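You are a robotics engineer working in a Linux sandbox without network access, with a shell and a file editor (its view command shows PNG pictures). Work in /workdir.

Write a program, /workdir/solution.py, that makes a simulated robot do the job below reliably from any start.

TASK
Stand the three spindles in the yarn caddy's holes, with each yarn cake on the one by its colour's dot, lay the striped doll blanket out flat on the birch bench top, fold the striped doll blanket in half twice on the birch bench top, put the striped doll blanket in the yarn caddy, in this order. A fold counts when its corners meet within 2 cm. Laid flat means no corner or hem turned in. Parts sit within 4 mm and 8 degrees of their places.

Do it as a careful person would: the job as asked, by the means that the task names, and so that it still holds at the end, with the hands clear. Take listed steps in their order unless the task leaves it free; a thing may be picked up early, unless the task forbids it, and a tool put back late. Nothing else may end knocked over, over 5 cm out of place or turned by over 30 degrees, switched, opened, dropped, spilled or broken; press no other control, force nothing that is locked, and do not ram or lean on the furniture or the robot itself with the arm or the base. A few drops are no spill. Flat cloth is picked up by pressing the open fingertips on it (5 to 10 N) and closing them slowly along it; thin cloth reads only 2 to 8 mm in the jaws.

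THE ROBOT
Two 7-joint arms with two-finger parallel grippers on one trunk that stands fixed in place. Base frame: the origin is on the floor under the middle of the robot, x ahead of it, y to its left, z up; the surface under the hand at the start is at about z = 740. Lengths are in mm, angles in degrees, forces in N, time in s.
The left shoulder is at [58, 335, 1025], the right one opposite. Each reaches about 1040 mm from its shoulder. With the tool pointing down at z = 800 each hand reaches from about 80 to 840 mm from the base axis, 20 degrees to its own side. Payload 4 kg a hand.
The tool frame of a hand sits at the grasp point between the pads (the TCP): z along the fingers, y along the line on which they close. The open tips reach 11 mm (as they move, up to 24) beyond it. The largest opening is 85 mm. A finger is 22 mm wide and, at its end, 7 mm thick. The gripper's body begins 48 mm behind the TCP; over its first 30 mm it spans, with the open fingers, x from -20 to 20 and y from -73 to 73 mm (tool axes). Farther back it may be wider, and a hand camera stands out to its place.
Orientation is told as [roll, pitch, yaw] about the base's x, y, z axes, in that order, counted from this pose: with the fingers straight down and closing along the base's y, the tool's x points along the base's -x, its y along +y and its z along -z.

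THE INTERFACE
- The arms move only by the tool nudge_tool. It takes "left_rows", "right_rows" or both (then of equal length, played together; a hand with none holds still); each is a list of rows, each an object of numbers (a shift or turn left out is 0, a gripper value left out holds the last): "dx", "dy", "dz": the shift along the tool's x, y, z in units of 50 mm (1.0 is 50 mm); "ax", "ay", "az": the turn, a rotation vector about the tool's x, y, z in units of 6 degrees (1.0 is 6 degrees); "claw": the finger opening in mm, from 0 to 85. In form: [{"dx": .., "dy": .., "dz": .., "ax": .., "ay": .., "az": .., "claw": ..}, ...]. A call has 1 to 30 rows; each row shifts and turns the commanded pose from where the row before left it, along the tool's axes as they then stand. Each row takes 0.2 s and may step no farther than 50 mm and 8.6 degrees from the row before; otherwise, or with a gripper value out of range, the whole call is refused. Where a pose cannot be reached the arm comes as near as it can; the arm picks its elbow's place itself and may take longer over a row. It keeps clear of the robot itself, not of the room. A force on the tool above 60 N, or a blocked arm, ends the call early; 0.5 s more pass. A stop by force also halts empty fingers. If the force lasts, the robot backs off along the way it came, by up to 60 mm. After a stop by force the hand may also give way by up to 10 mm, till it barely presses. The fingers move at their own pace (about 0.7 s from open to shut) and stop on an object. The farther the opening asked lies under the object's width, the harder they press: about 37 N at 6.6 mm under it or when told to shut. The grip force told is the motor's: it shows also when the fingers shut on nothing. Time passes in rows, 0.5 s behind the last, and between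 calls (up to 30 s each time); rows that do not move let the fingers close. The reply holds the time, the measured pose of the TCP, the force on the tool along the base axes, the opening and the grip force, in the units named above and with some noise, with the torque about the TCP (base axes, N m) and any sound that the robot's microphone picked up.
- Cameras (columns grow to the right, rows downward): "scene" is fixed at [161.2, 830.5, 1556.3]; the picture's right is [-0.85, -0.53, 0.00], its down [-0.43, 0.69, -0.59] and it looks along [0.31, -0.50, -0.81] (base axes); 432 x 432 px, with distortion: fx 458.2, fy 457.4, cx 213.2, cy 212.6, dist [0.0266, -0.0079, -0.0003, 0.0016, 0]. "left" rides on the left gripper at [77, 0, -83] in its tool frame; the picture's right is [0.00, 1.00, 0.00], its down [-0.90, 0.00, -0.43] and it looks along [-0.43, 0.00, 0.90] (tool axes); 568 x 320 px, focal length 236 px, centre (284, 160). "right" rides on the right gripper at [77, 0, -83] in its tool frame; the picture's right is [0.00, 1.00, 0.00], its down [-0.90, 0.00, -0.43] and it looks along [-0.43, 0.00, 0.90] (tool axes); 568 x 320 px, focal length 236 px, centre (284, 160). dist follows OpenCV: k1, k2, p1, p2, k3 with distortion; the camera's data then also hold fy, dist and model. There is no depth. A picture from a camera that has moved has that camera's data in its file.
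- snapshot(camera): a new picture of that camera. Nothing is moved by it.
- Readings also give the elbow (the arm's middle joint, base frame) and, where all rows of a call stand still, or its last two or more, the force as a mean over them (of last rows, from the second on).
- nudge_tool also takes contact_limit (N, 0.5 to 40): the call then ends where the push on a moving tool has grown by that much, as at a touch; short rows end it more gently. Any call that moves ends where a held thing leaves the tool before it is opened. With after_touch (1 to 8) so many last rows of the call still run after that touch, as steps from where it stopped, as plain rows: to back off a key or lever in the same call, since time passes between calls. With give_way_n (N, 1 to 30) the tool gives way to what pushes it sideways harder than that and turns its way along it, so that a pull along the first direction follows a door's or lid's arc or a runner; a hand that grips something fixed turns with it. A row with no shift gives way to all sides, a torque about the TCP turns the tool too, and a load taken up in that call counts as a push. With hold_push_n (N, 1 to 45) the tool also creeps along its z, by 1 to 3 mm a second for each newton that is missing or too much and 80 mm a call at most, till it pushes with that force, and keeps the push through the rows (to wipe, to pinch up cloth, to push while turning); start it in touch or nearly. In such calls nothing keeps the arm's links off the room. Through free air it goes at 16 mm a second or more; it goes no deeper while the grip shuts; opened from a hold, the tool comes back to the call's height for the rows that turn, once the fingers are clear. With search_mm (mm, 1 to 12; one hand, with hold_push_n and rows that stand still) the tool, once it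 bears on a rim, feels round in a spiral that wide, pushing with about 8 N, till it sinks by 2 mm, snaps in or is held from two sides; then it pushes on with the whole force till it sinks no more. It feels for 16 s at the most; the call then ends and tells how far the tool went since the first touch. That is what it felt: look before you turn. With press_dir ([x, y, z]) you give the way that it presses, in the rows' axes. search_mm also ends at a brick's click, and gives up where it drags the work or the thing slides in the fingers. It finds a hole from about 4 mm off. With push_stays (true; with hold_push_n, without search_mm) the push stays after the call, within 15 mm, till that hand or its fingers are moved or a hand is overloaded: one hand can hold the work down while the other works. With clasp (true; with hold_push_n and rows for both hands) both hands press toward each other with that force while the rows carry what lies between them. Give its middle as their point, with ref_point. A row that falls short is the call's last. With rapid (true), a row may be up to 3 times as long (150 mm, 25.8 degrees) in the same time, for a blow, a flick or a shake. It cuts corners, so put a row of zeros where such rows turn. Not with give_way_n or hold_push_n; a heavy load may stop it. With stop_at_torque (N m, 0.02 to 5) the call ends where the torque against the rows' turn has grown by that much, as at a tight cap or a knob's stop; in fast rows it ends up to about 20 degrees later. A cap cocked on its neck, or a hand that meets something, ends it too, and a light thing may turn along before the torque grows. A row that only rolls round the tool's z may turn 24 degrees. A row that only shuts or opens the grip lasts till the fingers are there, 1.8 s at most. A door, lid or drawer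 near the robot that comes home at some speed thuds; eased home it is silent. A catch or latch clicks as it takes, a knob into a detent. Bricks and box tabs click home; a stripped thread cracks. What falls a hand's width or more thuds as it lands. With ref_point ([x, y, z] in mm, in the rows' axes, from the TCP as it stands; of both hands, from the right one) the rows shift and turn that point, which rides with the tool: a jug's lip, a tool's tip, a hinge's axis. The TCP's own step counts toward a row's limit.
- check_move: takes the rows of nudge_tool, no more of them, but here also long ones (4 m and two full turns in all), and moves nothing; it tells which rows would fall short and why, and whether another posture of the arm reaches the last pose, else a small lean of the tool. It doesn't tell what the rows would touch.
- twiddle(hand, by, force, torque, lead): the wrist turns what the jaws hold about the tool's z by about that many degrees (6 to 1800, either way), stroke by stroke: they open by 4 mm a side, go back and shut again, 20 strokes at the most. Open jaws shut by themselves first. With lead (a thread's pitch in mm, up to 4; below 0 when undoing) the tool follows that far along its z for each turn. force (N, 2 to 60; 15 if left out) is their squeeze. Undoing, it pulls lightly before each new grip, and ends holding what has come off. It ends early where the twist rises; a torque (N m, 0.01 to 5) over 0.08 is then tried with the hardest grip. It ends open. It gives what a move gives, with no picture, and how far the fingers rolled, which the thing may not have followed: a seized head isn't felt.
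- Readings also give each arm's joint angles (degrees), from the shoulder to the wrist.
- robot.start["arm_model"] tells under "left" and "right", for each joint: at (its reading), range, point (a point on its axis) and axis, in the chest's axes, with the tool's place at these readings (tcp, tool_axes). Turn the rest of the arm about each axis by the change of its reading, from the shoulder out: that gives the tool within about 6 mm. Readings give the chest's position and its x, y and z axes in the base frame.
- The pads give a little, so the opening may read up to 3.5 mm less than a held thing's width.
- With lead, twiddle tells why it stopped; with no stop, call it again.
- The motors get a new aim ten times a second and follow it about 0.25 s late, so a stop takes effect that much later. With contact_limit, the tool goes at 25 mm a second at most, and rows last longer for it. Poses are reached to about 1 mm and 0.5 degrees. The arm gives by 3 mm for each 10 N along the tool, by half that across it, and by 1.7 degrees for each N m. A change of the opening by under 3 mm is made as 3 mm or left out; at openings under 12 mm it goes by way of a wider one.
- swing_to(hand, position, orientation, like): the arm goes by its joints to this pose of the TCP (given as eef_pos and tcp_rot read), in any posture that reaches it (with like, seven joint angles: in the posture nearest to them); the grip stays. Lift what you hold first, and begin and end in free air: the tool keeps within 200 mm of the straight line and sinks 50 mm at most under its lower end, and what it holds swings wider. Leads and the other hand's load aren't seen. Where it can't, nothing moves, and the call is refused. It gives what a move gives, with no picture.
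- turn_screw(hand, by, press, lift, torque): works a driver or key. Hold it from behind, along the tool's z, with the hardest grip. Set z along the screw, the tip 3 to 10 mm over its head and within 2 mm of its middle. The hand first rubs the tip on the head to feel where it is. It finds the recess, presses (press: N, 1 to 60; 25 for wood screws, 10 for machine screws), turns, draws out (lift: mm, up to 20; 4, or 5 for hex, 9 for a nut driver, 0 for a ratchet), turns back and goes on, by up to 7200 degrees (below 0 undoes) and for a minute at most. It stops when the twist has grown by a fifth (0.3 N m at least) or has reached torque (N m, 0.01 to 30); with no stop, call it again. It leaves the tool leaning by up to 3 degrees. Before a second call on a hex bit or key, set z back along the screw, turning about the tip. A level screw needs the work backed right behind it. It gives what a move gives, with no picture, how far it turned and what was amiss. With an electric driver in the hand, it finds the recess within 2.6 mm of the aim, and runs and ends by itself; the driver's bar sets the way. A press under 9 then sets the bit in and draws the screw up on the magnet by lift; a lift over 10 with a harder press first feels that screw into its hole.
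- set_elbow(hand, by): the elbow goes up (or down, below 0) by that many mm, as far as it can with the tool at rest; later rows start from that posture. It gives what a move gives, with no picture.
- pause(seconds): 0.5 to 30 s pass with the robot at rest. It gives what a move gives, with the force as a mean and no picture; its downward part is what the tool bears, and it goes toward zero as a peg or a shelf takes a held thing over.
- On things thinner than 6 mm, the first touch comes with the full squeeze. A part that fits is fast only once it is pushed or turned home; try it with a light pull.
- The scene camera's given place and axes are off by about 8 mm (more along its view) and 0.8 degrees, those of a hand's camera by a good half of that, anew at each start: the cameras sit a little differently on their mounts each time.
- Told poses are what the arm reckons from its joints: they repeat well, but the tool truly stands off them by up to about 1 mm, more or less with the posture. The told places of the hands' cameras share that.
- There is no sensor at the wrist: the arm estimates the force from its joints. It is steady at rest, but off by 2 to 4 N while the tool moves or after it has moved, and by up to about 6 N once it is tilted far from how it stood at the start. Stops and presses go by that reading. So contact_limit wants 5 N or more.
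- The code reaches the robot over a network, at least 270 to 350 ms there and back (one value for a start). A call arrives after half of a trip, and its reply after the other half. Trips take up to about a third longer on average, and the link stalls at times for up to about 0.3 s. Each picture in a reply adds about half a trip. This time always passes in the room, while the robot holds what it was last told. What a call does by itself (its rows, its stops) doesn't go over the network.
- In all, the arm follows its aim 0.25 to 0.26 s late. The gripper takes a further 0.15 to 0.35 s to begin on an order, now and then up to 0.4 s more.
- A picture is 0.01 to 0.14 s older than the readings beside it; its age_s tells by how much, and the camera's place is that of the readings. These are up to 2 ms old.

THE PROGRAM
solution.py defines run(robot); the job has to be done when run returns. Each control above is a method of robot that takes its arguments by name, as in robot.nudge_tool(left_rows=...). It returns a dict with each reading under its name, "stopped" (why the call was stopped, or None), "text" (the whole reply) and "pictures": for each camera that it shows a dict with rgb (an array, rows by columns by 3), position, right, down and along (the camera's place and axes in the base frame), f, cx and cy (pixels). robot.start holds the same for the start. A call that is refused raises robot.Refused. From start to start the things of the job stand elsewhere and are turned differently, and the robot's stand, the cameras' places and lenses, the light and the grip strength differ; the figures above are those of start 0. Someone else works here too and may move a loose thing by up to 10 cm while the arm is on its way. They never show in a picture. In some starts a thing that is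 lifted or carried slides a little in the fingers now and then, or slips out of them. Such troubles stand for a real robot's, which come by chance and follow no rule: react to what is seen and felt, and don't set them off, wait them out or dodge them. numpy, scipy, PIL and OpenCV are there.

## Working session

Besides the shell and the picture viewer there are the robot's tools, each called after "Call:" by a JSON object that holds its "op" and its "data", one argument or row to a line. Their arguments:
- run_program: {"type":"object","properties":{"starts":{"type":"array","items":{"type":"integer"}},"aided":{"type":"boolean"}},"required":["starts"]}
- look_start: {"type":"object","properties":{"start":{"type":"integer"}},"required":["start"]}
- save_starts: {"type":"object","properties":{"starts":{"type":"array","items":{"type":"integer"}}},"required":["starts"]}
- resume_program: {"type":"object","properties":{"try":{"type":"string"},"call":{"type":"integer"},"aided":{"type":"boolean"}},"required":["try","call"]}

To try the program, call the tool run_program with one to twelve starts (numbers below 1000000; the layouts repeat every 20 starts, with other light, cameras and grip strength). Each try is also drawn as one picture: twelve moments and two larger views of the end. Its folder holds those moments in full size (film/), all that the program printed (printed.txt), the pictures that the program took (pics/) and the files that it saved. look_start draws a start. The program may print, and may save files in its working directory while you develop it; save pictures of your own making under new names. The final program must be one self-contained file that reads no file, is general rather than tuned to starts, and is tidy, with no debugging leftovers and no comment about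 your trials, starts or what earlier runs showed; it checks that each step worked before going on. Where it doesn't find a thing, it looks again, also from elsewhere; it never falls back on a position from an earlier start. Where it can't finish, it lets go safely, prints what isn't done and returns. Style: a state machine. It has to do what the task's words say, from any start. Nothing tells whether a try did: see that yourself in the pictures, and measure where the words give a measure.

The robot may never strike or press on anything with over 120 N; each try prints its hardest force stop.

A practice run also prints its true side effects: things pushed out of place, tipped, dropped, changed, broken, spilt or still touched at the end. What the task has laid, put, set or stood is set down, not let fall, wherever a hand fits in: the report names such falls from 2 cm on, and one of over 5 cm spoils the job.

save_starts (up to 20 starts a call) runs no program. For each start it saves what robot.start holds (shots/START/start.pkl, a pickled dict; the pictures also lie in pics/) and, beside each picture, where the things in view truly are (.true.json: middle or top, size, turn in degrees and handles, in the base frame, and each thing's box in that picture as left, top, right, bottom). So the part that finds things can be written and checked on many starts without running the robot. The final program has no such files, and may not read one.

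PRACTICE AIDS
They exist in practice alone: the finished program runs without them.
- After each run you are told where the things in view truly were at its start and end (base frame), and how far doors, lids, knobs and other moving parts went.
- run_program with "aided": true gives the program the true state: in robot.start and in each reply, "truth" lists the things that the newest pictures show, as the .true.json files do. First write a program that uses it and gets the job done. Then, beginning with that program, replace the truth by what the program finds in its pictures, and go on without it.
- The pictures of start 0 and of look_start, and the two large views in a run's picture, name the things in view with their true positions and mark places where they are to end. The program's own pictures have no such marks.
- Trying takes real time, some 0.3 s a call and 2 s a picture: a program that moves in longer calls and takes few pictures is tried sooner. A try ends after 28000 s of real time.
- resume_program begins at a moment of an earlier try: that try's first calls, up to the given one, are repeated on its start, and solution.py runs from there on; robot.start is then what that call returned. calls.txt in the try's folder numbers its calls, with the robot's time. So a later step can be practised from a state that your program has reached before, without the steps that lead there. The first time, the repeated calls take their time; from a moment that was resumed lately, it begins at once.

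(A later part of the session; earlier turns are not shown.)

```bash
cd /workdir; ls -la . src dev runs | head -100; wc -l src/*.py
```

```text
.:
total 112
drwxr-xr-x 10 agent agent  4096 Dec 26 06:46 .
drwxr-xr-x 22 root  root   4096 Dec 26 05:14 ..
drwxr-xr-x  2 agent agent  4096 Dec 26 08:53 __pycache__
drwxr-xr-x  2 agent agent  4096 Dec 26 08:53 dev
drwxr-xr-x  2 agent agent  4096 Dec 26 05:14 pics
drwxr-xr-x 72 agent agent  4096 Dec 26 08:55 runs
drwxr-xr-x 22 agent agent  4096 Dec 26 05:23 shots
-rw-r--r--  1 agent agent 73395 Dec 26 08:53 solution.py
drwxr-xr-x  2 agent agent  4096 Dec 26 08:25 src
drwxr-xr-x  3 agent agent  4096 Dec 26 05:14 start0
drwxr-xr-x  3 agent agent  4096 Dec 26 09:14 tmp

dev:
total 132
drwxr-xr-x  2 agent agent 4096 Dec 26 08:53 .
drwxr-xr-x 10 agent agent 4096 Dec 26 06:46 ..
-rw-r--r--  1 agent agent 1450 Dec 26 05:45 armdata.py
-rw-r--r--  1 agent agent 1841 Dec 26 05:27 base0.py
-rw-r--r--  1 agent agent 4328 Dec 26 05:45 base1.py
-rw-r--r--  1 agent agent  840 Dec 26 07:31 bl.py
-rw-r--r--  1 agent agent  292 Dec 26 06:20 brief.sh
-rw-r--r--  1 agent agent 3968 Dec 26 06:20 cl.py
-rw-r--r--  1 agent agent 2128 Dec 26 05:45 e2.py
-rw-r--r--  1 agent agent 1085 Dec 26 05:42 e3.py
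-rw-r--r--  1 agent agent  963 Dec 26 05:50 e4.py
-rw-r--r--  1 agent agent  814 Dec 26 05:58 e5.py
-rw-r--r--  1 agent agent 1109 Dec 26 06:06 e6.py
-rw-r--r--  1 agent agent  144 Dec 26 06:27 e7.py
-rw-r--r--  1 agent agent  818 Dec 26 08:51 fs.py
-rw-r--r--  1 agent agent 1920 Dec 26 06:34 g1.py
-rw-r--r--  1 agent agent  538 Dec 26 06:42 g2.py
-rw-r--r--  1 agent agent 2998 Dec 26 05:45 kin.py
-rwxr-xr-x  1 agent agent  292 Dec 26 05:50 last.sh
-rw-r--r--  1 agent agent  939 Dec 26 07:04 lay.py
-rwxr-xr-x  1 agent agent  260 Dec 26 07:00 lg.sh
-rw-r--r--  1 agent agent   99 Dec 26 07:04 mk.sh
-rw-r--r--  1 agent agent  658 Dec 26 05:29 mont.py
-rw-r--r--  1 agent agent  593 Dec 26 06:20 mont2.py
-rw-r--r--  1 agent agent 1400 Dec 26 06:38 off.py
-rw-r--r--  1 agent agent  505 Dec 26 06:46 r1.py
-rw-r--r--  1 agent agent 5421 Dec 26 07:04 r2.py
-rw-r--r--  1 agent agent 2054 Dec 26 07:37 r3.py
-rw-r--r--  1 agent agent 3925 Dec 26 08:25 r4.py
-rw-r--r--  1 agent agent 3090 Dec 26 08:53 r5.py
-rw-r--r--  1 agent agent  210 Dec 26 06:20 stack.py

runs:
total 288
drwxr-xr-x 72 agent agent 4096 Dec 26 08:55 .
drwxr-xr-x 10 agent agent 4096 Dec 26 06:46 ..
drwxr-xr-x  3 agent agent 4096 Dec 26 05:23 002_start1
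drwxr-xr-x  4 agent agent 4096 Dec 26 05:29 003_start0
drwxr-xr-x  4 agent agent 4096 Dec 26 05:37 004_start17
drwxr-xr-x  4 agent agent 4096 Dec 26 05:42 005_start17
drwxr-xr-x  4 agent agent 4096 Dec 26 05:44 006_start17
drwxr-xr-x  4 agent agent 4096 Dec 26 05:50 007_start17
drwxr-xr-x  4 agent agent 4096 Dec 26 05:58 008_start17
drwxr-xr-x  4 agent agent 4096 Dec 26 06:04 009_start17
drwxr-xr-x  4 agent agent 4096 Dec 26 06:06 010_start17
drwxr-xr-x  4 agent agent 4096 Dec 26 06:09 011_start17
drwxr-xr-x  4 agent agent 4096 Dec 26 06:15 012_start17
drwxr-xr-x  4 agent agent 4096 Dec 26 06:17 013_start17
drwxr-xr-x  4 agent agent 4096 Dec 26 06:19 014_start17
drwxr-xr-x  4 agent agent 4096 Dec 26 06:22 015_start17
drwxr-xr-x  4 agent agent 4096 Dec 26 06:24 016_start17
drwxr-xr-x  4 agent agent 4096 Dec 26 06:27 017_start17
drwxr-xr-x  4 agent agent 4096 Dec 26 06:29 018_start17
drwxr-xr-x  4 agent agent 4096 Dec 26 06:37 019_start0
drwxr-xr-x  4 agent agent 4096 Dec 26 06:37 019_start14
drwxr-xr-x  4 agent agent 4096 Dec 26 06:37 019_start18
drwxr-xr-x  4 agent agent 4096 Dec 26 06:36 019_start3
drwxr-xr-x  4 agent agent 4096 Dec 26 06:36 019_start4
drwxr-xr-x  4 agent agent 4096 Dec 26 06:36 019_start9
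drwxr-xr-x  4 agent agent 4096 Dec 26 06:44 020_start17
drwxr-xr-x  4 agent agent 4096 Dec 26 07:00 021_start17
drwxr-xr-x  4 agent agent 4096 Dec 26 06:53 021_start3
drwxr-xr-x  4 agent agent 4096 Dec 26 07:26 022_start0
drwxr-xr-x  4 agent agent 4096 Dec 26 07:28 022_start12
drwxr-xr-x  4 agent agent 4096 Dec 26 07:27 022_start14
drwxr-xr-x  4 agent agent 4096 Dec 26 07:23 022_start15
drwxr-xr-x  4 agent agent 4096 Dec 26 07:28 022_start17
drwxr-xr-x  4 agent agent 4096 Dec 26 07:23 022_start3
drwxr-xr-x  4 agent agent 4096 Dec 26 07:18 022_start4
drwxr-xr-x  4 agent agent 4096 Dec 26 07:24 022_start9
drwxr-xr-x  4 agent agent 4096 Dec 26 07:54 023_start1
drwxr-xr-x  4 agent agent 4096 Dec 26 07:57 023_start10
drwxr-xr-x  4 agent agent 4096 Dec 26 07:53 023_start11
drwxr-xr-x  4 agent agent 4096 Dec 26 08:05 023_start12
drwxr-xr-x  4 agent agent 4096 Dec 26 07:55 023_start13
drwxr-xr-x  4 agent agent 4096 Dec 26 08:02 023_start17
drwxr-xr-x  4 agent agent 4096 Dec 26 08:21 023_start2
drwxr-xr-x  4 agent agent 4096 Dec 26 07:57 023_start3
drwxr-xr-x  4 agent agent 4096 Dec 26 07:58 023_start5
drwxr-xr-x  4 agent agent 4096 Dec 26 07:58 023_start6
drwxr-xr-x  4 agent agent 4096 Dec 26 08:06 023_start7
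drwxr-xr-x  4 agent agent 4096 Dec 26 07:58 023_start8
drwxr-xr-x  4 agent agent 4096 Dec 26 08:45 024_start0
drwxr-xr-x  4 agent agent 4096 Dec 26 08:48 024_start12
  332 src/a_core.py
  263 src/b_view.py
  134 src/c_parts.py
  324 src/d_caddy.py
  118 src/e_cloth.py
  214 src/f_blanket.py
   46 src/z_dev.py
 1431 total
```

```bash
cd /workdir; cat src/a_core.py
```

```text
"""Set up the yarn caddy, then spread, fold and stow the doll blanket.

Lengths are in mm and angles in degrees, in the robot's base frame.  A pose is
[x, y, z, heading, tilt, roll]: the heading is the side on which the hand's camera
sits, the tilt swings the fingers from straight down toward the heading, and the
roll swings them to the left of it.
"""
import functools
import itertools
import math

import cv2
import numpy as np
from scipy import ndimage
from scipy.optimize import least_squares
from scipy.spatial.transform import Rotation

HANDS = ('left', 'right')
BENCH = 740.0
SHORT = 'out of reach'
UP = np.array([0.0, 0.0, 1.0])
FINGERS_DOWN = np.diag([1.0, -1.0, -1.0])
TOLD_ZERO = np.diag([-1.0, 1.0, -1.0])
WRIST_BEHIND_TCP = 310.0
CAMERA_PLACE = np.array([77.0, 0.0, -83.0])
CAMERA_AXES = np.array([[0.0, 1.0, 0.0], [-0.9026, 0.0, -0.4305], [-0.4305, 0.0, 0.9026]]).T


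class Setback(Exception):
    """A step has not worked; the job looks again and goes on from what it finds."""


# ---------------------------------------------------------------- geometry

def norm(vector):
    return float(np.linalg.norm(vector))


def unit(vector):
    return np.asarray(vector, float) / norm(vector)


def toward(angle):
    return np.array([math.cos(math.radians(angle)), math.sin(math.radians(angle))])


def bearing(vector):
    return math.degrees(math.atan2(vector[1], vector[0]))


def left_of(vector):
    return np.array([-vector[1], vector[0]])


def wrap(angle):
    return (angle + 180.0) % 360.0 - 180.0


def at(point, z):
    return np.array([point[0], point[1], z], float)


def pose(place, heading, tilt=0.0, roll=0.0):
    return np.array([*place, heading, tilt, roll], float)


def shifted(old, by):
    return old + np.r_[by, 0.0, 0.0, 0.0]


def at_height(old, z):
    return np.r_[old[:2], z, old[3:]]


def axes_of(tool):
    return Rotation.from_euler('ZXY', [tool[3], tool[5], -tool[4]], degrees=True).as_matrix() @ FINGERS_DOWN


def pose_from(place, axes):
    heading, roll, tilt = Rotation.from_matrix(axes @ FINGERS_DOWN).as_euler('ZXY', degrees=True)
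    return pose(place, heading, -tilt, roll)


def holding(offset, place, heading, tilt=0.0, roll=0.0):
    """The pose that brings a point, given in the tool's frame, to a place."""
    turned = pose(place, heading, tilt, roll)
    return shifted(turned, -axes_of(turned) @ offset)


def tip_reach(opening):
    """How far the fingertips stand beyond the TCP."""
    return float(np.interp(opening, [0, 20, 40, 50, 60, 70, 85], [24, 23.7, 22, 20.5, 18.5, 16, 11]))


def gap_to_segment(points, start, end):
    along = end - start
    share = np.clip((points - start) @ along / max(along @ along, 1e-9), 0, 1)
    return np.linalg.norm(points - start - share[..., None] * along, axis=-1)


def hand_clearance(tool, opening, points):
    """The least distance from the hand, taken as a set of boxes, to some points; below zero where it covers one."""
    inner, tip = opening / 2, tip_reach(opening)
    boxes = np.array([(-11, 11, inner, inner + 9, tip - 38, tip),          # pads
                      (-17, 17, inner, inner + 34, tip - 65, tip - 38),    # knuckles
                      (-20, 20, 0, 68, -85, -42),                          # links
                      (-53, 40, 0, 30, -125, -75),                         # palm
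                      (40, 98, 0, 18, -115, -74),                          # camera
                      (-42, 82, 0, 46, -170, -115),
                      (-46, 46, 0, 46, -330, -170)], float)                # wrist
    local = (points - tool[:3]) @ axes_of(tool)
    local[:, 1] = abs(local[:, 1])
    outside = np.maximum(boxes[:, None, 0::2] - local, local - boxes[:, None, 1::2])
    return float((np.linalg.norm(np.maximum(outside, 0), axis=-1) + np.minimum(outside.max(-1), 0)).min())


# ---------------------------------------------------------------- the arms

class Chain:
    """Kinematics of one arm, from the model that the robot tells."""

    def __init__(self, model, chest):
        self.at = np.array(model['at'], float)
        self.low, self.high = np.array(model['range'], float).T
        self.point = np.array(model['point'], float) + chest
        self.axis = np.array([unit(axis) for axis in model['axis']])
        self.cross = [np.cross(np.eye(3), axis) for axis in self.axis]
        self.tcp = np.array(model['tcp'], float) + chest
        self.tool = np.array(model['tool_axes'], float).T
        self.base = self.point[0, :2]

    def forward(self, joints):
        turn, shift = np.eye(3), np.zeros(3)
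        points, axes = [], []
        for point, axis, cross, angle in zip(self.point, self.axis, self.cross, np.radians(joints - self.at)):
            points.append(turn @ point + shift)
            axes.append(turn @ axis)
            own = np.eye(3) + math.sin(angle) * cross + (1 - math.cos(angle)) * cross @ cross
            shift = shift + turn @ (point - own @ point)
            turn = turn @ own
        return turn @ self.tcp + shift, turn @ self.tool, np.array(points), np.array(axes)

    def wrist(self, tool):
        """Where the wrist stands, seen from above and from the arm's base."""
        return (tool[:3] - WRIST_BEHIND_TCP * axes_of(tool)[:, 2])[:2] - self.base

    def twist(self, tool):
        """The heading counted from straight outward; the last joint ends near half a turn."""
        return tool[3] - bearing(self.wrist(tool))

    def solve(self, tool):
        """Joint angles for a pose, with the elbow high and clear of the limits; None if there are none."""
        wanted = axes_of(tool)
        mirror = math.copysign(1, self.base[1])
        joints = np.array([-bearing(self.wrist(tool)), 25, 0, 95, 0, 60, -mirror * wrap(self.twist(tool))])
        joints = np.clip(joints, self.low + 10, self.high - 10)
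        for count in range(40):
            place, now, points, axes = self.forward(joints)
            error = np.r_[(tool[:3] - place) / 300, Rotation.from_matrix(wanted @ now.T).as_rotvec()]
            jacobian = np.vstack([np.cross(axes, place - points).T / 300, axes.T])
            inverse = jacobian.T @ np.linalg.inv(jacobian @ jacobian.T + 1e-3 * np.eye(6))
            step = inverse @ error
            if count < 32:
                wish = 0.6 * (np.maximum(self.low + 15 - joints, 0) - np.maximum(joints - self.high + 15, 0))
                wish[2] -= 0.5 * joints[2]
                step += (np.eye(7) - inverse @ jacobian) @ np.radians(wish)
            step *= min(1, 0.5 / (np.abs(step).max() + 1e-9))
            joints = np.clip(joints + np.degrees(step), self.low, self.high)
            if np.abs(step).max() < 5e-3 and np.abs(error).max() < 3e-3:
                break
        return joints if np.abs(error).max() < 5e-3 else None

    def ease(self, tool):
        """Degrees to spare at the tightest joint; below zero where the pose is out of reach."""
        joints = self.solve(tool)
        if joints is None:
            return -30.0
        spare = np.minimum(joints - self.low, self.high - joints)
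        spare[3] = min(spare[3], joints[3] - 15)
        spare[5] = min(spare[5], joints[5] - 5)
        return float(min(spare.min(), 40 - abs(joints[2]) / 2))


class Body:
    """Moves the hands by absolute poses and keeps the newest reading."""

    def __init__(self, robot):
        self.robot = robot
        self.reading = robot.start
        chest = np.array(robot.start['chest position'], float)
        self.chain = {hand: Chain(robot.start['arm_model'][hand], chest) for hand in HANDS}
        self.aim = {hand: self.unwound(hand, self.measured(hand)) for hand in HANDS}

    def told(self, hand, name):
        return np.array(self.reading[f'{hand}_{name}'], float)

    def opening(self, hand):
        return float(self.told(hand, 'opening'))

    def measured(self, hand):
        axes = Rotation.from_euler('xyz', self.told(hand, 'tcp_rot'), degrees=True).as_matrix() @ TOLD_ZERO
        return pose_from(self.told(hand, 'eef_pos'), axes)

    def unwound(self, hand, tool):
        """The same pose, its heading counted so that the wrist need not pass its end."""
        twist = self.chain[hand].twist(tool)
        return tool + np.array([0, 0, 0, wrap(twist) - twist, 0, 0])

    def follow(self, hand):
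        """Take the measured pose as the commanded one."""
        now = self.measured(hand)
        now[3] = self.aim[hand][3] + wrap(now[3] - self.aim[hand][3])
        self.aim[hand] = now

    def move(self, ways, pace=40.0, **options):
        """Lead hands through lists of poses, each with an opening as its seventh number if that changes.

        Returns why the robot stopped early, or None.
        """
        rows = {hand: [] for hand in ways}
        for stops in zip(*ways.values()):
            legs = {}
            for hand, stop in zip(ways, stops):
                legs[hand] = np.array(stop[:6]) - self.aim[hand]
                legs[hand][3] = wrap(legs[hand][3])
            count = max(1, *(math.ceil(max(norm(leg[:3]) / pace, abs(leg[3:]).sum() / 8.4)) for leg in legs.values()))
            for (hand, leg), stop in zip(legs.items(), stops):
                for _ in range(count):
                    rows[hand].append(row_between(self.aim[hand], self.aim[hand] + leg / count, *stop[6:]))
                    self.aim[hand] = self.aim[hand] + leg / count
        stopped = None
        for first in range(0, len(rows[hand]), 30):
            self.reading = self.robot.nudge_tool(**{f'{hand}_rows': rows[hand][first:first + 30] for hand in ways},
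                                                 **options)
            stopped = self.reading['stopped'] or (SHORT if SHORT in self.reading['text'] else None)
            if stopped:
                for hand in ways:
                    self.follow(hand)
                break
        return stopped

    def go(self, hand, *stops, **options):
        """Move one hand through free air."""
        self.go_both({hand: stops}, **options)

    def go_both(self, ways, **options):
        stopped = self.move(ways, **options)
        if stopped:
            raise Setback(f'a move ended early: {stopped}')

    def grip(self, opening, *hands):
        self.move({hand: [np.r_[self.aim[hand], opening]] for hand in hands})

    def route(self, hand, goal, height):
        """A way up to a height, round the arm's base and the wrist's end, and down to the goal."""
        chain, start = self.chain[hand], self.aim[hand]
        twists = chain.twist(start), wrap(chain.twist(goal))
        turn = twists[1] - twists[0]
        if abs(twists[1]) > 172 and abs(turn) > 180:
            turn = wrap(turn)
        ends = [np.array([norm(chain.wrist(tool)), bearing(chain.wrist(tool)), max(tool[2], height), *tool[4:6]])
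                for tool in (start, goal)]
        count = max(1, math.ceil(max(norm(goal[:2] - start[:2]) / 80, abs(turn) / 15, abs(goal[4] - start[4]) / 15)))
        way = [at_height(start, height)] if start[2] < height else []
        for share in np.linspace(0, 1, count + 1)[1:]:
            radius, side, z, tilt, roll = ends[0] + share * (ends[1] - ends[0])
            tool = pose([0, 0, z], side + twists[0] + share * turn, tilt, roll)
            tool[:2] = chain.base + radius * toward(side) + WRIST_BEHIND_TCP * axes_of(tool)[:2, 2]
            way.append(tool)
        return way + ([goal[:6]] if goal[2] < height else [])

    def travel(self, hand, goal, height=900.0, opening=None, pace=40.0):
        """Cross the bench at a height; where the arm gets stuck on the way, it goes by its joints instead."""
        way = self.route(hand, goal, height)
        stopped = self.move({hand: way if opening is None else [np.r_[stop, opening] for stop in way]}, pace)
        if stopped == SHORT:
            self.move({hand: [at_height(self.aim[hand], max(self.aim[hand][2], height + 60))]})
            self.swing(hand, at_height(goal, max(goal[2], height + 60)))
            self.go(hand, goal)
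        elif stopped:
            raise Setback(f'a move ended early: {stopped}')
        self.raise_elbow(hand)

    def swing(self, hand, goal):
        joints = self.chain[hand].solve(goal)
        if joints is None:
            raise Setback('a pose is out of reach')
        turn = Rotation.from_matrix(axes_of(goal) @ TOLD_ZERO).as_euler('xyz', degrees=True)
        try:
            self.reading = self.robot.swing_to(hand=hand, position=goal[:3].tolist(), orientation=turn.tolist(),
                                               like=joints.tolist())
        except self.robot.Refused as refusal:
            raise Setback(f'the arm finds no way: {refusal}')
        self.aim[hand] = self.unwound(hand, self.measured(hand) if self.reading['stopped'] else goal)

    def raise_elbow(self, hand):
        """Bring an elbow that has drifted aside back up."""
        joints = self.chain[hand].solve(self.aim[hand])
        if joints is not None:
            rise = self.chain[hand].forward(joints)[2][3, 2] - self.told(hand, 'elbow')[2]
            if rise > 60:
                self.reading = self.robot.set_elbow(hand=hand, by=float(rise - 10))

    def park(self, hand):
        """Bring a hand up in front of its own arm's base, out of the other's way."""
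        place = at(self.chain[hand].base + [270, 0], 1080)
        if norm(self.aim[hand][:3] - place) > 20:
            self.travel(hand, pose(place, 0), opening=85)

    def rise(self, hand, by):
        self.move({hand: [shifted(self.aim[hand], by * UP)]})

    def feel_in(self, hand, direction):
        """Press what is held on a rim and feel round till it sinks."""
        press = (direction @ axes_of(self.aim[hand])).tolist()
        self.reading = self.robot.nudge_tool(**{f'{hand}_rows': [{}] * 5}, hold_push_n=10, search_mm=5, press_dir=press)
        self.follow(hand)

    def settle(self, hand, goal):
        """Take out what the arm has missed of a pose."""
        self.follow(hand)
        self.go(hand, goal)


def row_between(start, end, opening=None):
    axes = axes_of(start)
    shift = axes.T @ (end[:3] - start[:3]) / 50
    turn = Rotation.from_matrix(axes.T @ axes_of(end)).as_rotvec(degrees=True) / 6
    row = dict(zip(('dx', 'dy', 'dz', 'ax', 'ay', 'az'), np.r_[shift, turn].tolist()))
    return row if opening is None else dict(row, claw=float(opening))
```

```bash
cd /workdir; cat src/b_view.py
```

```text
# ---------------------------------------------------------------- pictures

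def between_cells(image, cells):
    values = ndimage.map_coordinates(image, cells.reshape(-1, 2).T, order=1, output=np.float32)
    return values.reshape(cells.shape[:-1])


class View:
    """One picture of a hand's camera.  The mount is that camera's error: a shift and a turn in its own axes."""

    def __init__(self, picture, tool, opening, mount):
        self.rgb = picture['rgb'].astype(np.float32)
        self.log = np.log(cv2.GaussianBlur(self.rgb, (0, 0), 0.6) + 6)
        self.focus, self.middle = picture['f'], np.array([picture['cx'], picture['cy']])
        self.told_place = np.array(picture['position'], float)
        self.told_axes = np.array([picture['right'], picture['down'], picture['along']], float).T
        self.tool, self.opening = tool, opening
        self.correct(mount)
        self.clear = self.beside_fingers()

    def correct(self, mount):
        self.place = self.told_place + self.told_axes @ mount[:3]
        self.axes = self.told_axes @ Rotation.from_rotvec(mount[3:], degrees=True).as_matrix()

    def pixels(self, points):
        local = (points - self.place) @ self.axes
        return self.middle + self.focus * local[..., :2] / np.maximum(local[..., 2:], 1.0)

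    def rays(self, pixels):
        flat = (np.asarray(pixels, float) - self.middle) / self.focus
        return flat @ self.axes[:, :2].T + self.axes[:, 2]

    def on_level(self, pixels, z):
        rays = self.rays(pixels)
        return self.place + rays * (z - self.place[2]) / rays[..., 2:]

    def beside_fingers(self):
        """A mask of the pixels that the fingers do not hide."""
        clear = np.ones(self.rgb.shape[:2], np.uint8)
        inner, tip = self.opening / 2, tip_reach(self.opening)
        parts = ([(13, inner - 1, tip + 2), (13, inner + 11, tip + 2), (15, inner - 1, tip - 45),
                  (15, inner + 22, tip - 45)],
                 [(18, inner - 8, tip - 40), (18, inner + 34, tip - 40), (22, 0, -52), (22, 80, -60)])
        for side, part in itertools.product((1, -1), parts):
            corners = np.array([(front * x, side * y, z) for x, y, z in part for front in (1, -1)])
            outline = self.pixels(self.tool[:3] + corners @ axes_of(self.tool).T)
            cv2.fillConvexPoly(clear, cv2.convexHull(outline.astype(np.int32)), 0)
        return clear

    def read(self, image, points):
        return between_cells(image, self.pixels(points)[..., ::-1])

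    def sample(self, points):
        """The colours seen at a grid of points, and where they are in plain view."""
        where = self.pixels(points).astype(np.float32)
        colours = cv2.remap(self.rgb, where, None, cv2.INTER_LINEAR, borderMode=cv2.BORDER_REPLICATE)
        return colours, cv2.remap(self.clear, where, None, cv2.INTER_NEAREST) > 0


class Plan:
    """A level square of the room as a view shows it from straight above."""

    def __init__(self, view, middle, z, reach, scale=1.0, angle=0.0):
        self.scale, self.axes = scale, np.array([toward(angle), toward(angle + 90)])
        steps = np.arange(0, 2 * reach + scale / 2, scale) - reach
        self.points = np.asarray(middle[:2]) + np.stack(np.meshgrid(steps, steps, indexing='ij'), -1) @ self.axes
        self.rgb, self.seen = view.sample(np.dstack([self.points, np.full(self.points.shape[:2], z)]))
        self.log = np.log(self.rgb + 6)

    def read(self, image, points):
        return between_cells(image, (points - self.points[0, 0]) @ self.axes.T / self.scale)

    def ring_mean(self, image, inner, outer):
        size = math.ceil(outer / self.scale)
        radius = np.hypot(*np.mgrid[-size:size + 1, -size:size + 1]) * self.scale
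        kernel = ((radius >= inner) & (radius <= outer)).astype(np.float32)
        return cv2.filter2D(image, -1, kernel / kernel.sum(), borderType=cv2.BORDER_REPLICATE)

    def peaks(self, score, least, apart, most=12):
        """The places of the highest scores, best first."""
        highest = ndimage.maximum_filter(score, size=2 * round(apart / self.scale) + 1)
        cells = np.argwhere((score == highest) & (score > least))
        return [self.points[tuple(cell)] for cell in cells[np.argsort(-score[tuple(cells.T)])][:most]]


class Eyes:
    """Takes pictures with the hands' cameras and knows how those sit."""

    def __init__(self, body):
        self.body = body
        self.mount = {hand: np.zeros(6) for hand in HANDS}
        self.offset = np.zeros(3)

    def look(self, hand):
        picture = dict(self.body.robot.snapshot(camera=hand)['pictures'][hand])
        picture['position'] = np.array(picture['position']) - self.offset
        return View(picture, self.body.measured(hand), self.body.opening(hand), self.mount[hand])

    def look_at(self, hand, target, distance, twist=None, loaded=False):
        """A view of a target from above, with the wrist as near to a twist as it gets.  A loaded hand stays shut."""
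        chain = self.body.chain[hand]
        twist = chain.twist(self.body.aim[hand]) if twist is None else twist
        choices = sorted(itertools.product(range(-150, 151, 15), (25, 15, 5, -5, 35, 45)),
                         key=lambda choice: abs(choice[0] - twist) + 4 * abs(choice[1] - 25))
        sight = CAMERA_PLACE + distance * CAMERA_AXES @ unit([0, -0.35 if loaded else -0.12, 1])
        for turn, tilt in choices:
            tool = holding(sight, target, bearing(target[:2] - chain.base) + turn, tilt)
            if abs(wrap(chain.twist(tool))) < 160 and chain.ease(tool) > 14:
                self.body.travel(hand, tool, opening=None if loaded else 85)
                return self.look(hand)
        raise Setback('a place cannot be looked at')

    def align(self, views):
        """Take out the shift between the told places of camera and tool, from views at several headings."""
        rows = np.vstack([np.c_[axes_of(view.tool), np.eye(3)[:, :2]] for view in views])
        apart = np.concatenate([view.told_place - view.tool[:3] for view in views])
        shift = at(np.linalg.lstsq(rows, apart, rcond=None)[0][3:], 0)
        self.offset += shift
        for view in views:
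            view.told_place -= shift


# ---------------------------------------------------------------- the caddy

BLOCK_TOP, RIM_TOP, TRAY_FLOOR = 770.0, 772.0, 746.0
HOLE_PITCH, DOT_BEFORE_HOLE = 80.0, 37.5
CADDY_HALF_WIDTH, WALL, BLOCK_END, TRAY_START, TRAY_END = 128.0, 8.0, 47.0, -49.0, -275.0
TRAY_MIDDLE = (TRAY_START + TRAY_END) / 2
COLOURS = ('blue', 'pink', 'cream')
# Round marks: their radius, and the mix of log red, green and blue in which they stand out from their ground.
SPOTS = {'hole': (4.3, (-0.4, -0.4, -0.2)),
         'blue': (8.7, (-0.9, 0.0, 0.9)), 'pink': (8.7, (1.0, -2.0, 1.0)), 'cream': (8.7, (-1.5, 0.0, 3.0)),
         'blue core': (9.0, (1.0, 0.0, -1.0)), 'pink core': (9.0, (-0.5, 1.5, -1.0)),
         'cream core': (6.8, (-0.3, -0.4, -0.3))}


class Caddy:
    """Its own frame has its origin at the middle hole, x along the holes and y away from the tray."""

    def __init__(self, origin, angle, colours):
        self.origin, self.angle, self.colours = np.array(origin, float), angle, colours

    def point(self, x, y):
        return self.origin + x * toward(self.angle) + y * toward(self.angle + 90)

    def own(self, point):
        return (point[..., :2] - self.origin) @ np.array([toward(self.angle), toward(self.angle + 90)]).T

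    def hole(self, index):
        return self.point((index - 1) * HOLE_PITCH, 0)

    def beyond(self, points):
        """How far points lie outside the caddy's outline."""
        x, y = self.own(points).T
        return np.max([abs(x) - CADDY_HALF_WIDTH, y - BLOCK_END, TRAY_END - WALL - y], axis=0)

    def in_tray(self, points):
        return (self.beyond(points) < -WALL / 2) & (self.own(points)[..., 1] < TRAY_START + WALL / 2)

    def floor_at(self, point):
        if self.beyond(point) > 0:
            return BENCH
        return BLOCK_TOP if self.own(point)[1] > TRAY_START else TRAY_FLOOR

    def solid(self):
        """Points on the top of the walls and of the block."""
        x, y = np.meshgrid(np.linspace(-CADDY_HALF_WIDTH, CADDY_HALF_WIDTH, 33), np.linspace(TRAY_END - WALL, BLOCK_END, 42))
        keep = (abs(x) > CADDY_HALF_WIDTH - WALL - 1) | (y < TRAY_END + 1) | (y > TRAY_START - 3)
        return np.c_[self.point(x[keep][:, None], y[keep][:, None]), np.full(keep.sum(), RIM_TOP)]

    def top_gear(self):
        """The corners of the room over the block that the dots and the cakes take up."""
        return np.array([at(self.point(x, y), z) for x in (-115, 115) for y, z in
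                         ((TRAY_START, BLOCK_TOP), (-32, BLOCK_TOP + 42), (35, BLOCK_TOP + 42), (35, BLOCK_TOP))])

    def marks(self):
        """The holes and dots: kind and place in the caddy's frame."""
        for index, colour in enumerate(self.colours):
            yield 'hole', ((index - 1) * HOLE_PITCH, 0.0)
            yield colour, ((index - 1) * HOLE_PITCH, -DOT_BEFORE_HOLE)


def mark_contrast(plan, kind):
    radius, tint = SPOTS[kind][0], plan.log @ np.float32(SPOTS[kind][1])
    return (plan.ring_mean(tint, 0, 0.75 * radius) - plan.ring_mean(tint, radius + 2.5, radius + 6)) * plan.seen


def find_caddy(view, middle, reach, order=None):
    """The caddy, by its row of three dots and the holes beside them; None where it does not show.

    Once the order of the dots' colours is known, the holes need not show.
    """
    plan = Plan(view, middle, BLOCK_TOP, reach)
    contrast = {kind: mark_contrast(plan, kind) for kind in ('hole', *COLOURS)}
    near = {kind: ndimage.maximum_filter(score, size=7) for kind, score in contrast.items()}
    best, found = 0.0, None
    for blue, pink in itertools.product(*(plan.peaks(contrast[kind], 0.2, 10, 25) for kind in ('blue', 'pink'))):
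        for colours in [order] if order else itertools.permutations(COLOURS):
            step = (blue - pink) / (colours.index('blue') - colours.index('pink'))
            size = norm(step) / HOLE_PITCH
            if abs(size - 1) > 0.12:
                continue
            dots = [pink + (index - colours.index('pink')) * step for index in range(3)]
            holes = [dot + size * DOT_BEFORE_HOLE * left_of(unit(step)) for dot in dots]
            scores = [plan.read(near[kind], dot) for kind, dot in zip(colours, dots)]
            scores += scores if order else [plan.read(near['hole'], hole) for hole in holes]
            total = np.clip(scores, 0, 0.5).sum() * 2
            if total > max(best, 3.9):
                best, found = total, Caddy(holes[1], bearing(step), colours)
    return found


def spot_middle(plan, kind, play):
    """The middle of a round mark within some play of the plan's middle, or None."""
    radius, middle = SPOTS[kind][0], plan.points.mean((0, 1))
    contrast = mark_contrast(plan, kind) * (np.linalg.norm(plan.points - middle, axis=-1) <= play)
    if contrast.max() < 0.25:
        return None
    spot = plan.points[np.unravel_index(contrast.argmax(), contrast.shape)]
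    shade = plan.rgb.mean(-1) if kind in ('hole', 'cream core') else plan.log @ np.float32(SPOTS[kind][1])
    for _ in range(3):
        away = np.linalg.norm(plan.points - spot, axis=-1)
        inside, around = away < radius + 2.5, (away > radius + 2) & (away < radius + 5)
        if not plan.seen[inside].all():
            return None
        ground, mark = np.median(shade[around]), np.median(shade[away < 0.7 * radius])
        weight = np.clip(((shade - ground) / (mark - ground + 1e-6) - 0.3) / 0.4, 0, 1) * inside
        if not 0.65 < weight.sum() * plan.scale ** 2 / (math.pi * radius ** 2) < 1.4:
            return None
        spot = np.tensordot(weight, plan.points, 2) / weight.sum()
    return spot


def read_marks(view, caddy, play=5.0):
    """For each mark that shows: its place in the caddy's frame and its pixel."""
    found = []
    for kind, own in caddy.marks():
        spot = spot_middle(Plan(view, caddy.point(*own), BLOCK_TOP, play + 16, 0.5), kind, play)
        if spot is not None:
            found.append((own, view.pixels(at(spot, BLOCK_TOP))))
    return found


def fit_caddy(caddy, sightings, mount=None):
    """Fit the caddy to marks read in views and, where a first guess of it is given, the camera's mount too.

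    Returns the caddy, the mount and the mean miss.
    """
    def misses(guess):
        fitted, rows = Caddy(guess[:2], guess[2], caddy.colours), []
        for view, marks in sightings:
            if mount is not None:
                view.correct(guess[3:])
            rows += [view.on_level(pixel, BLOCK_TOP)[:2] - fitted.point(*own) for own, pixel in marks]
        return np.concatenate(rows)

    doubt = np.array([6, 6, 12, 0.6, 0.6, 0.6])
    first = np.r_[caddy.origin, caddy.angle, [] if mount is None else mount]
    best = least_squares(lambda guess: np.r_[misses(guess) / 0.5, guess[3:] / doubt[:len(guess) - 3]], first,
                         loss='soft_l1', f_scale=2.0).x
    return Caddy(best[:2], best[2], caddy.colours), best[3:], float(np.sqrt(np.mean(misses(best) ** 2)))
```

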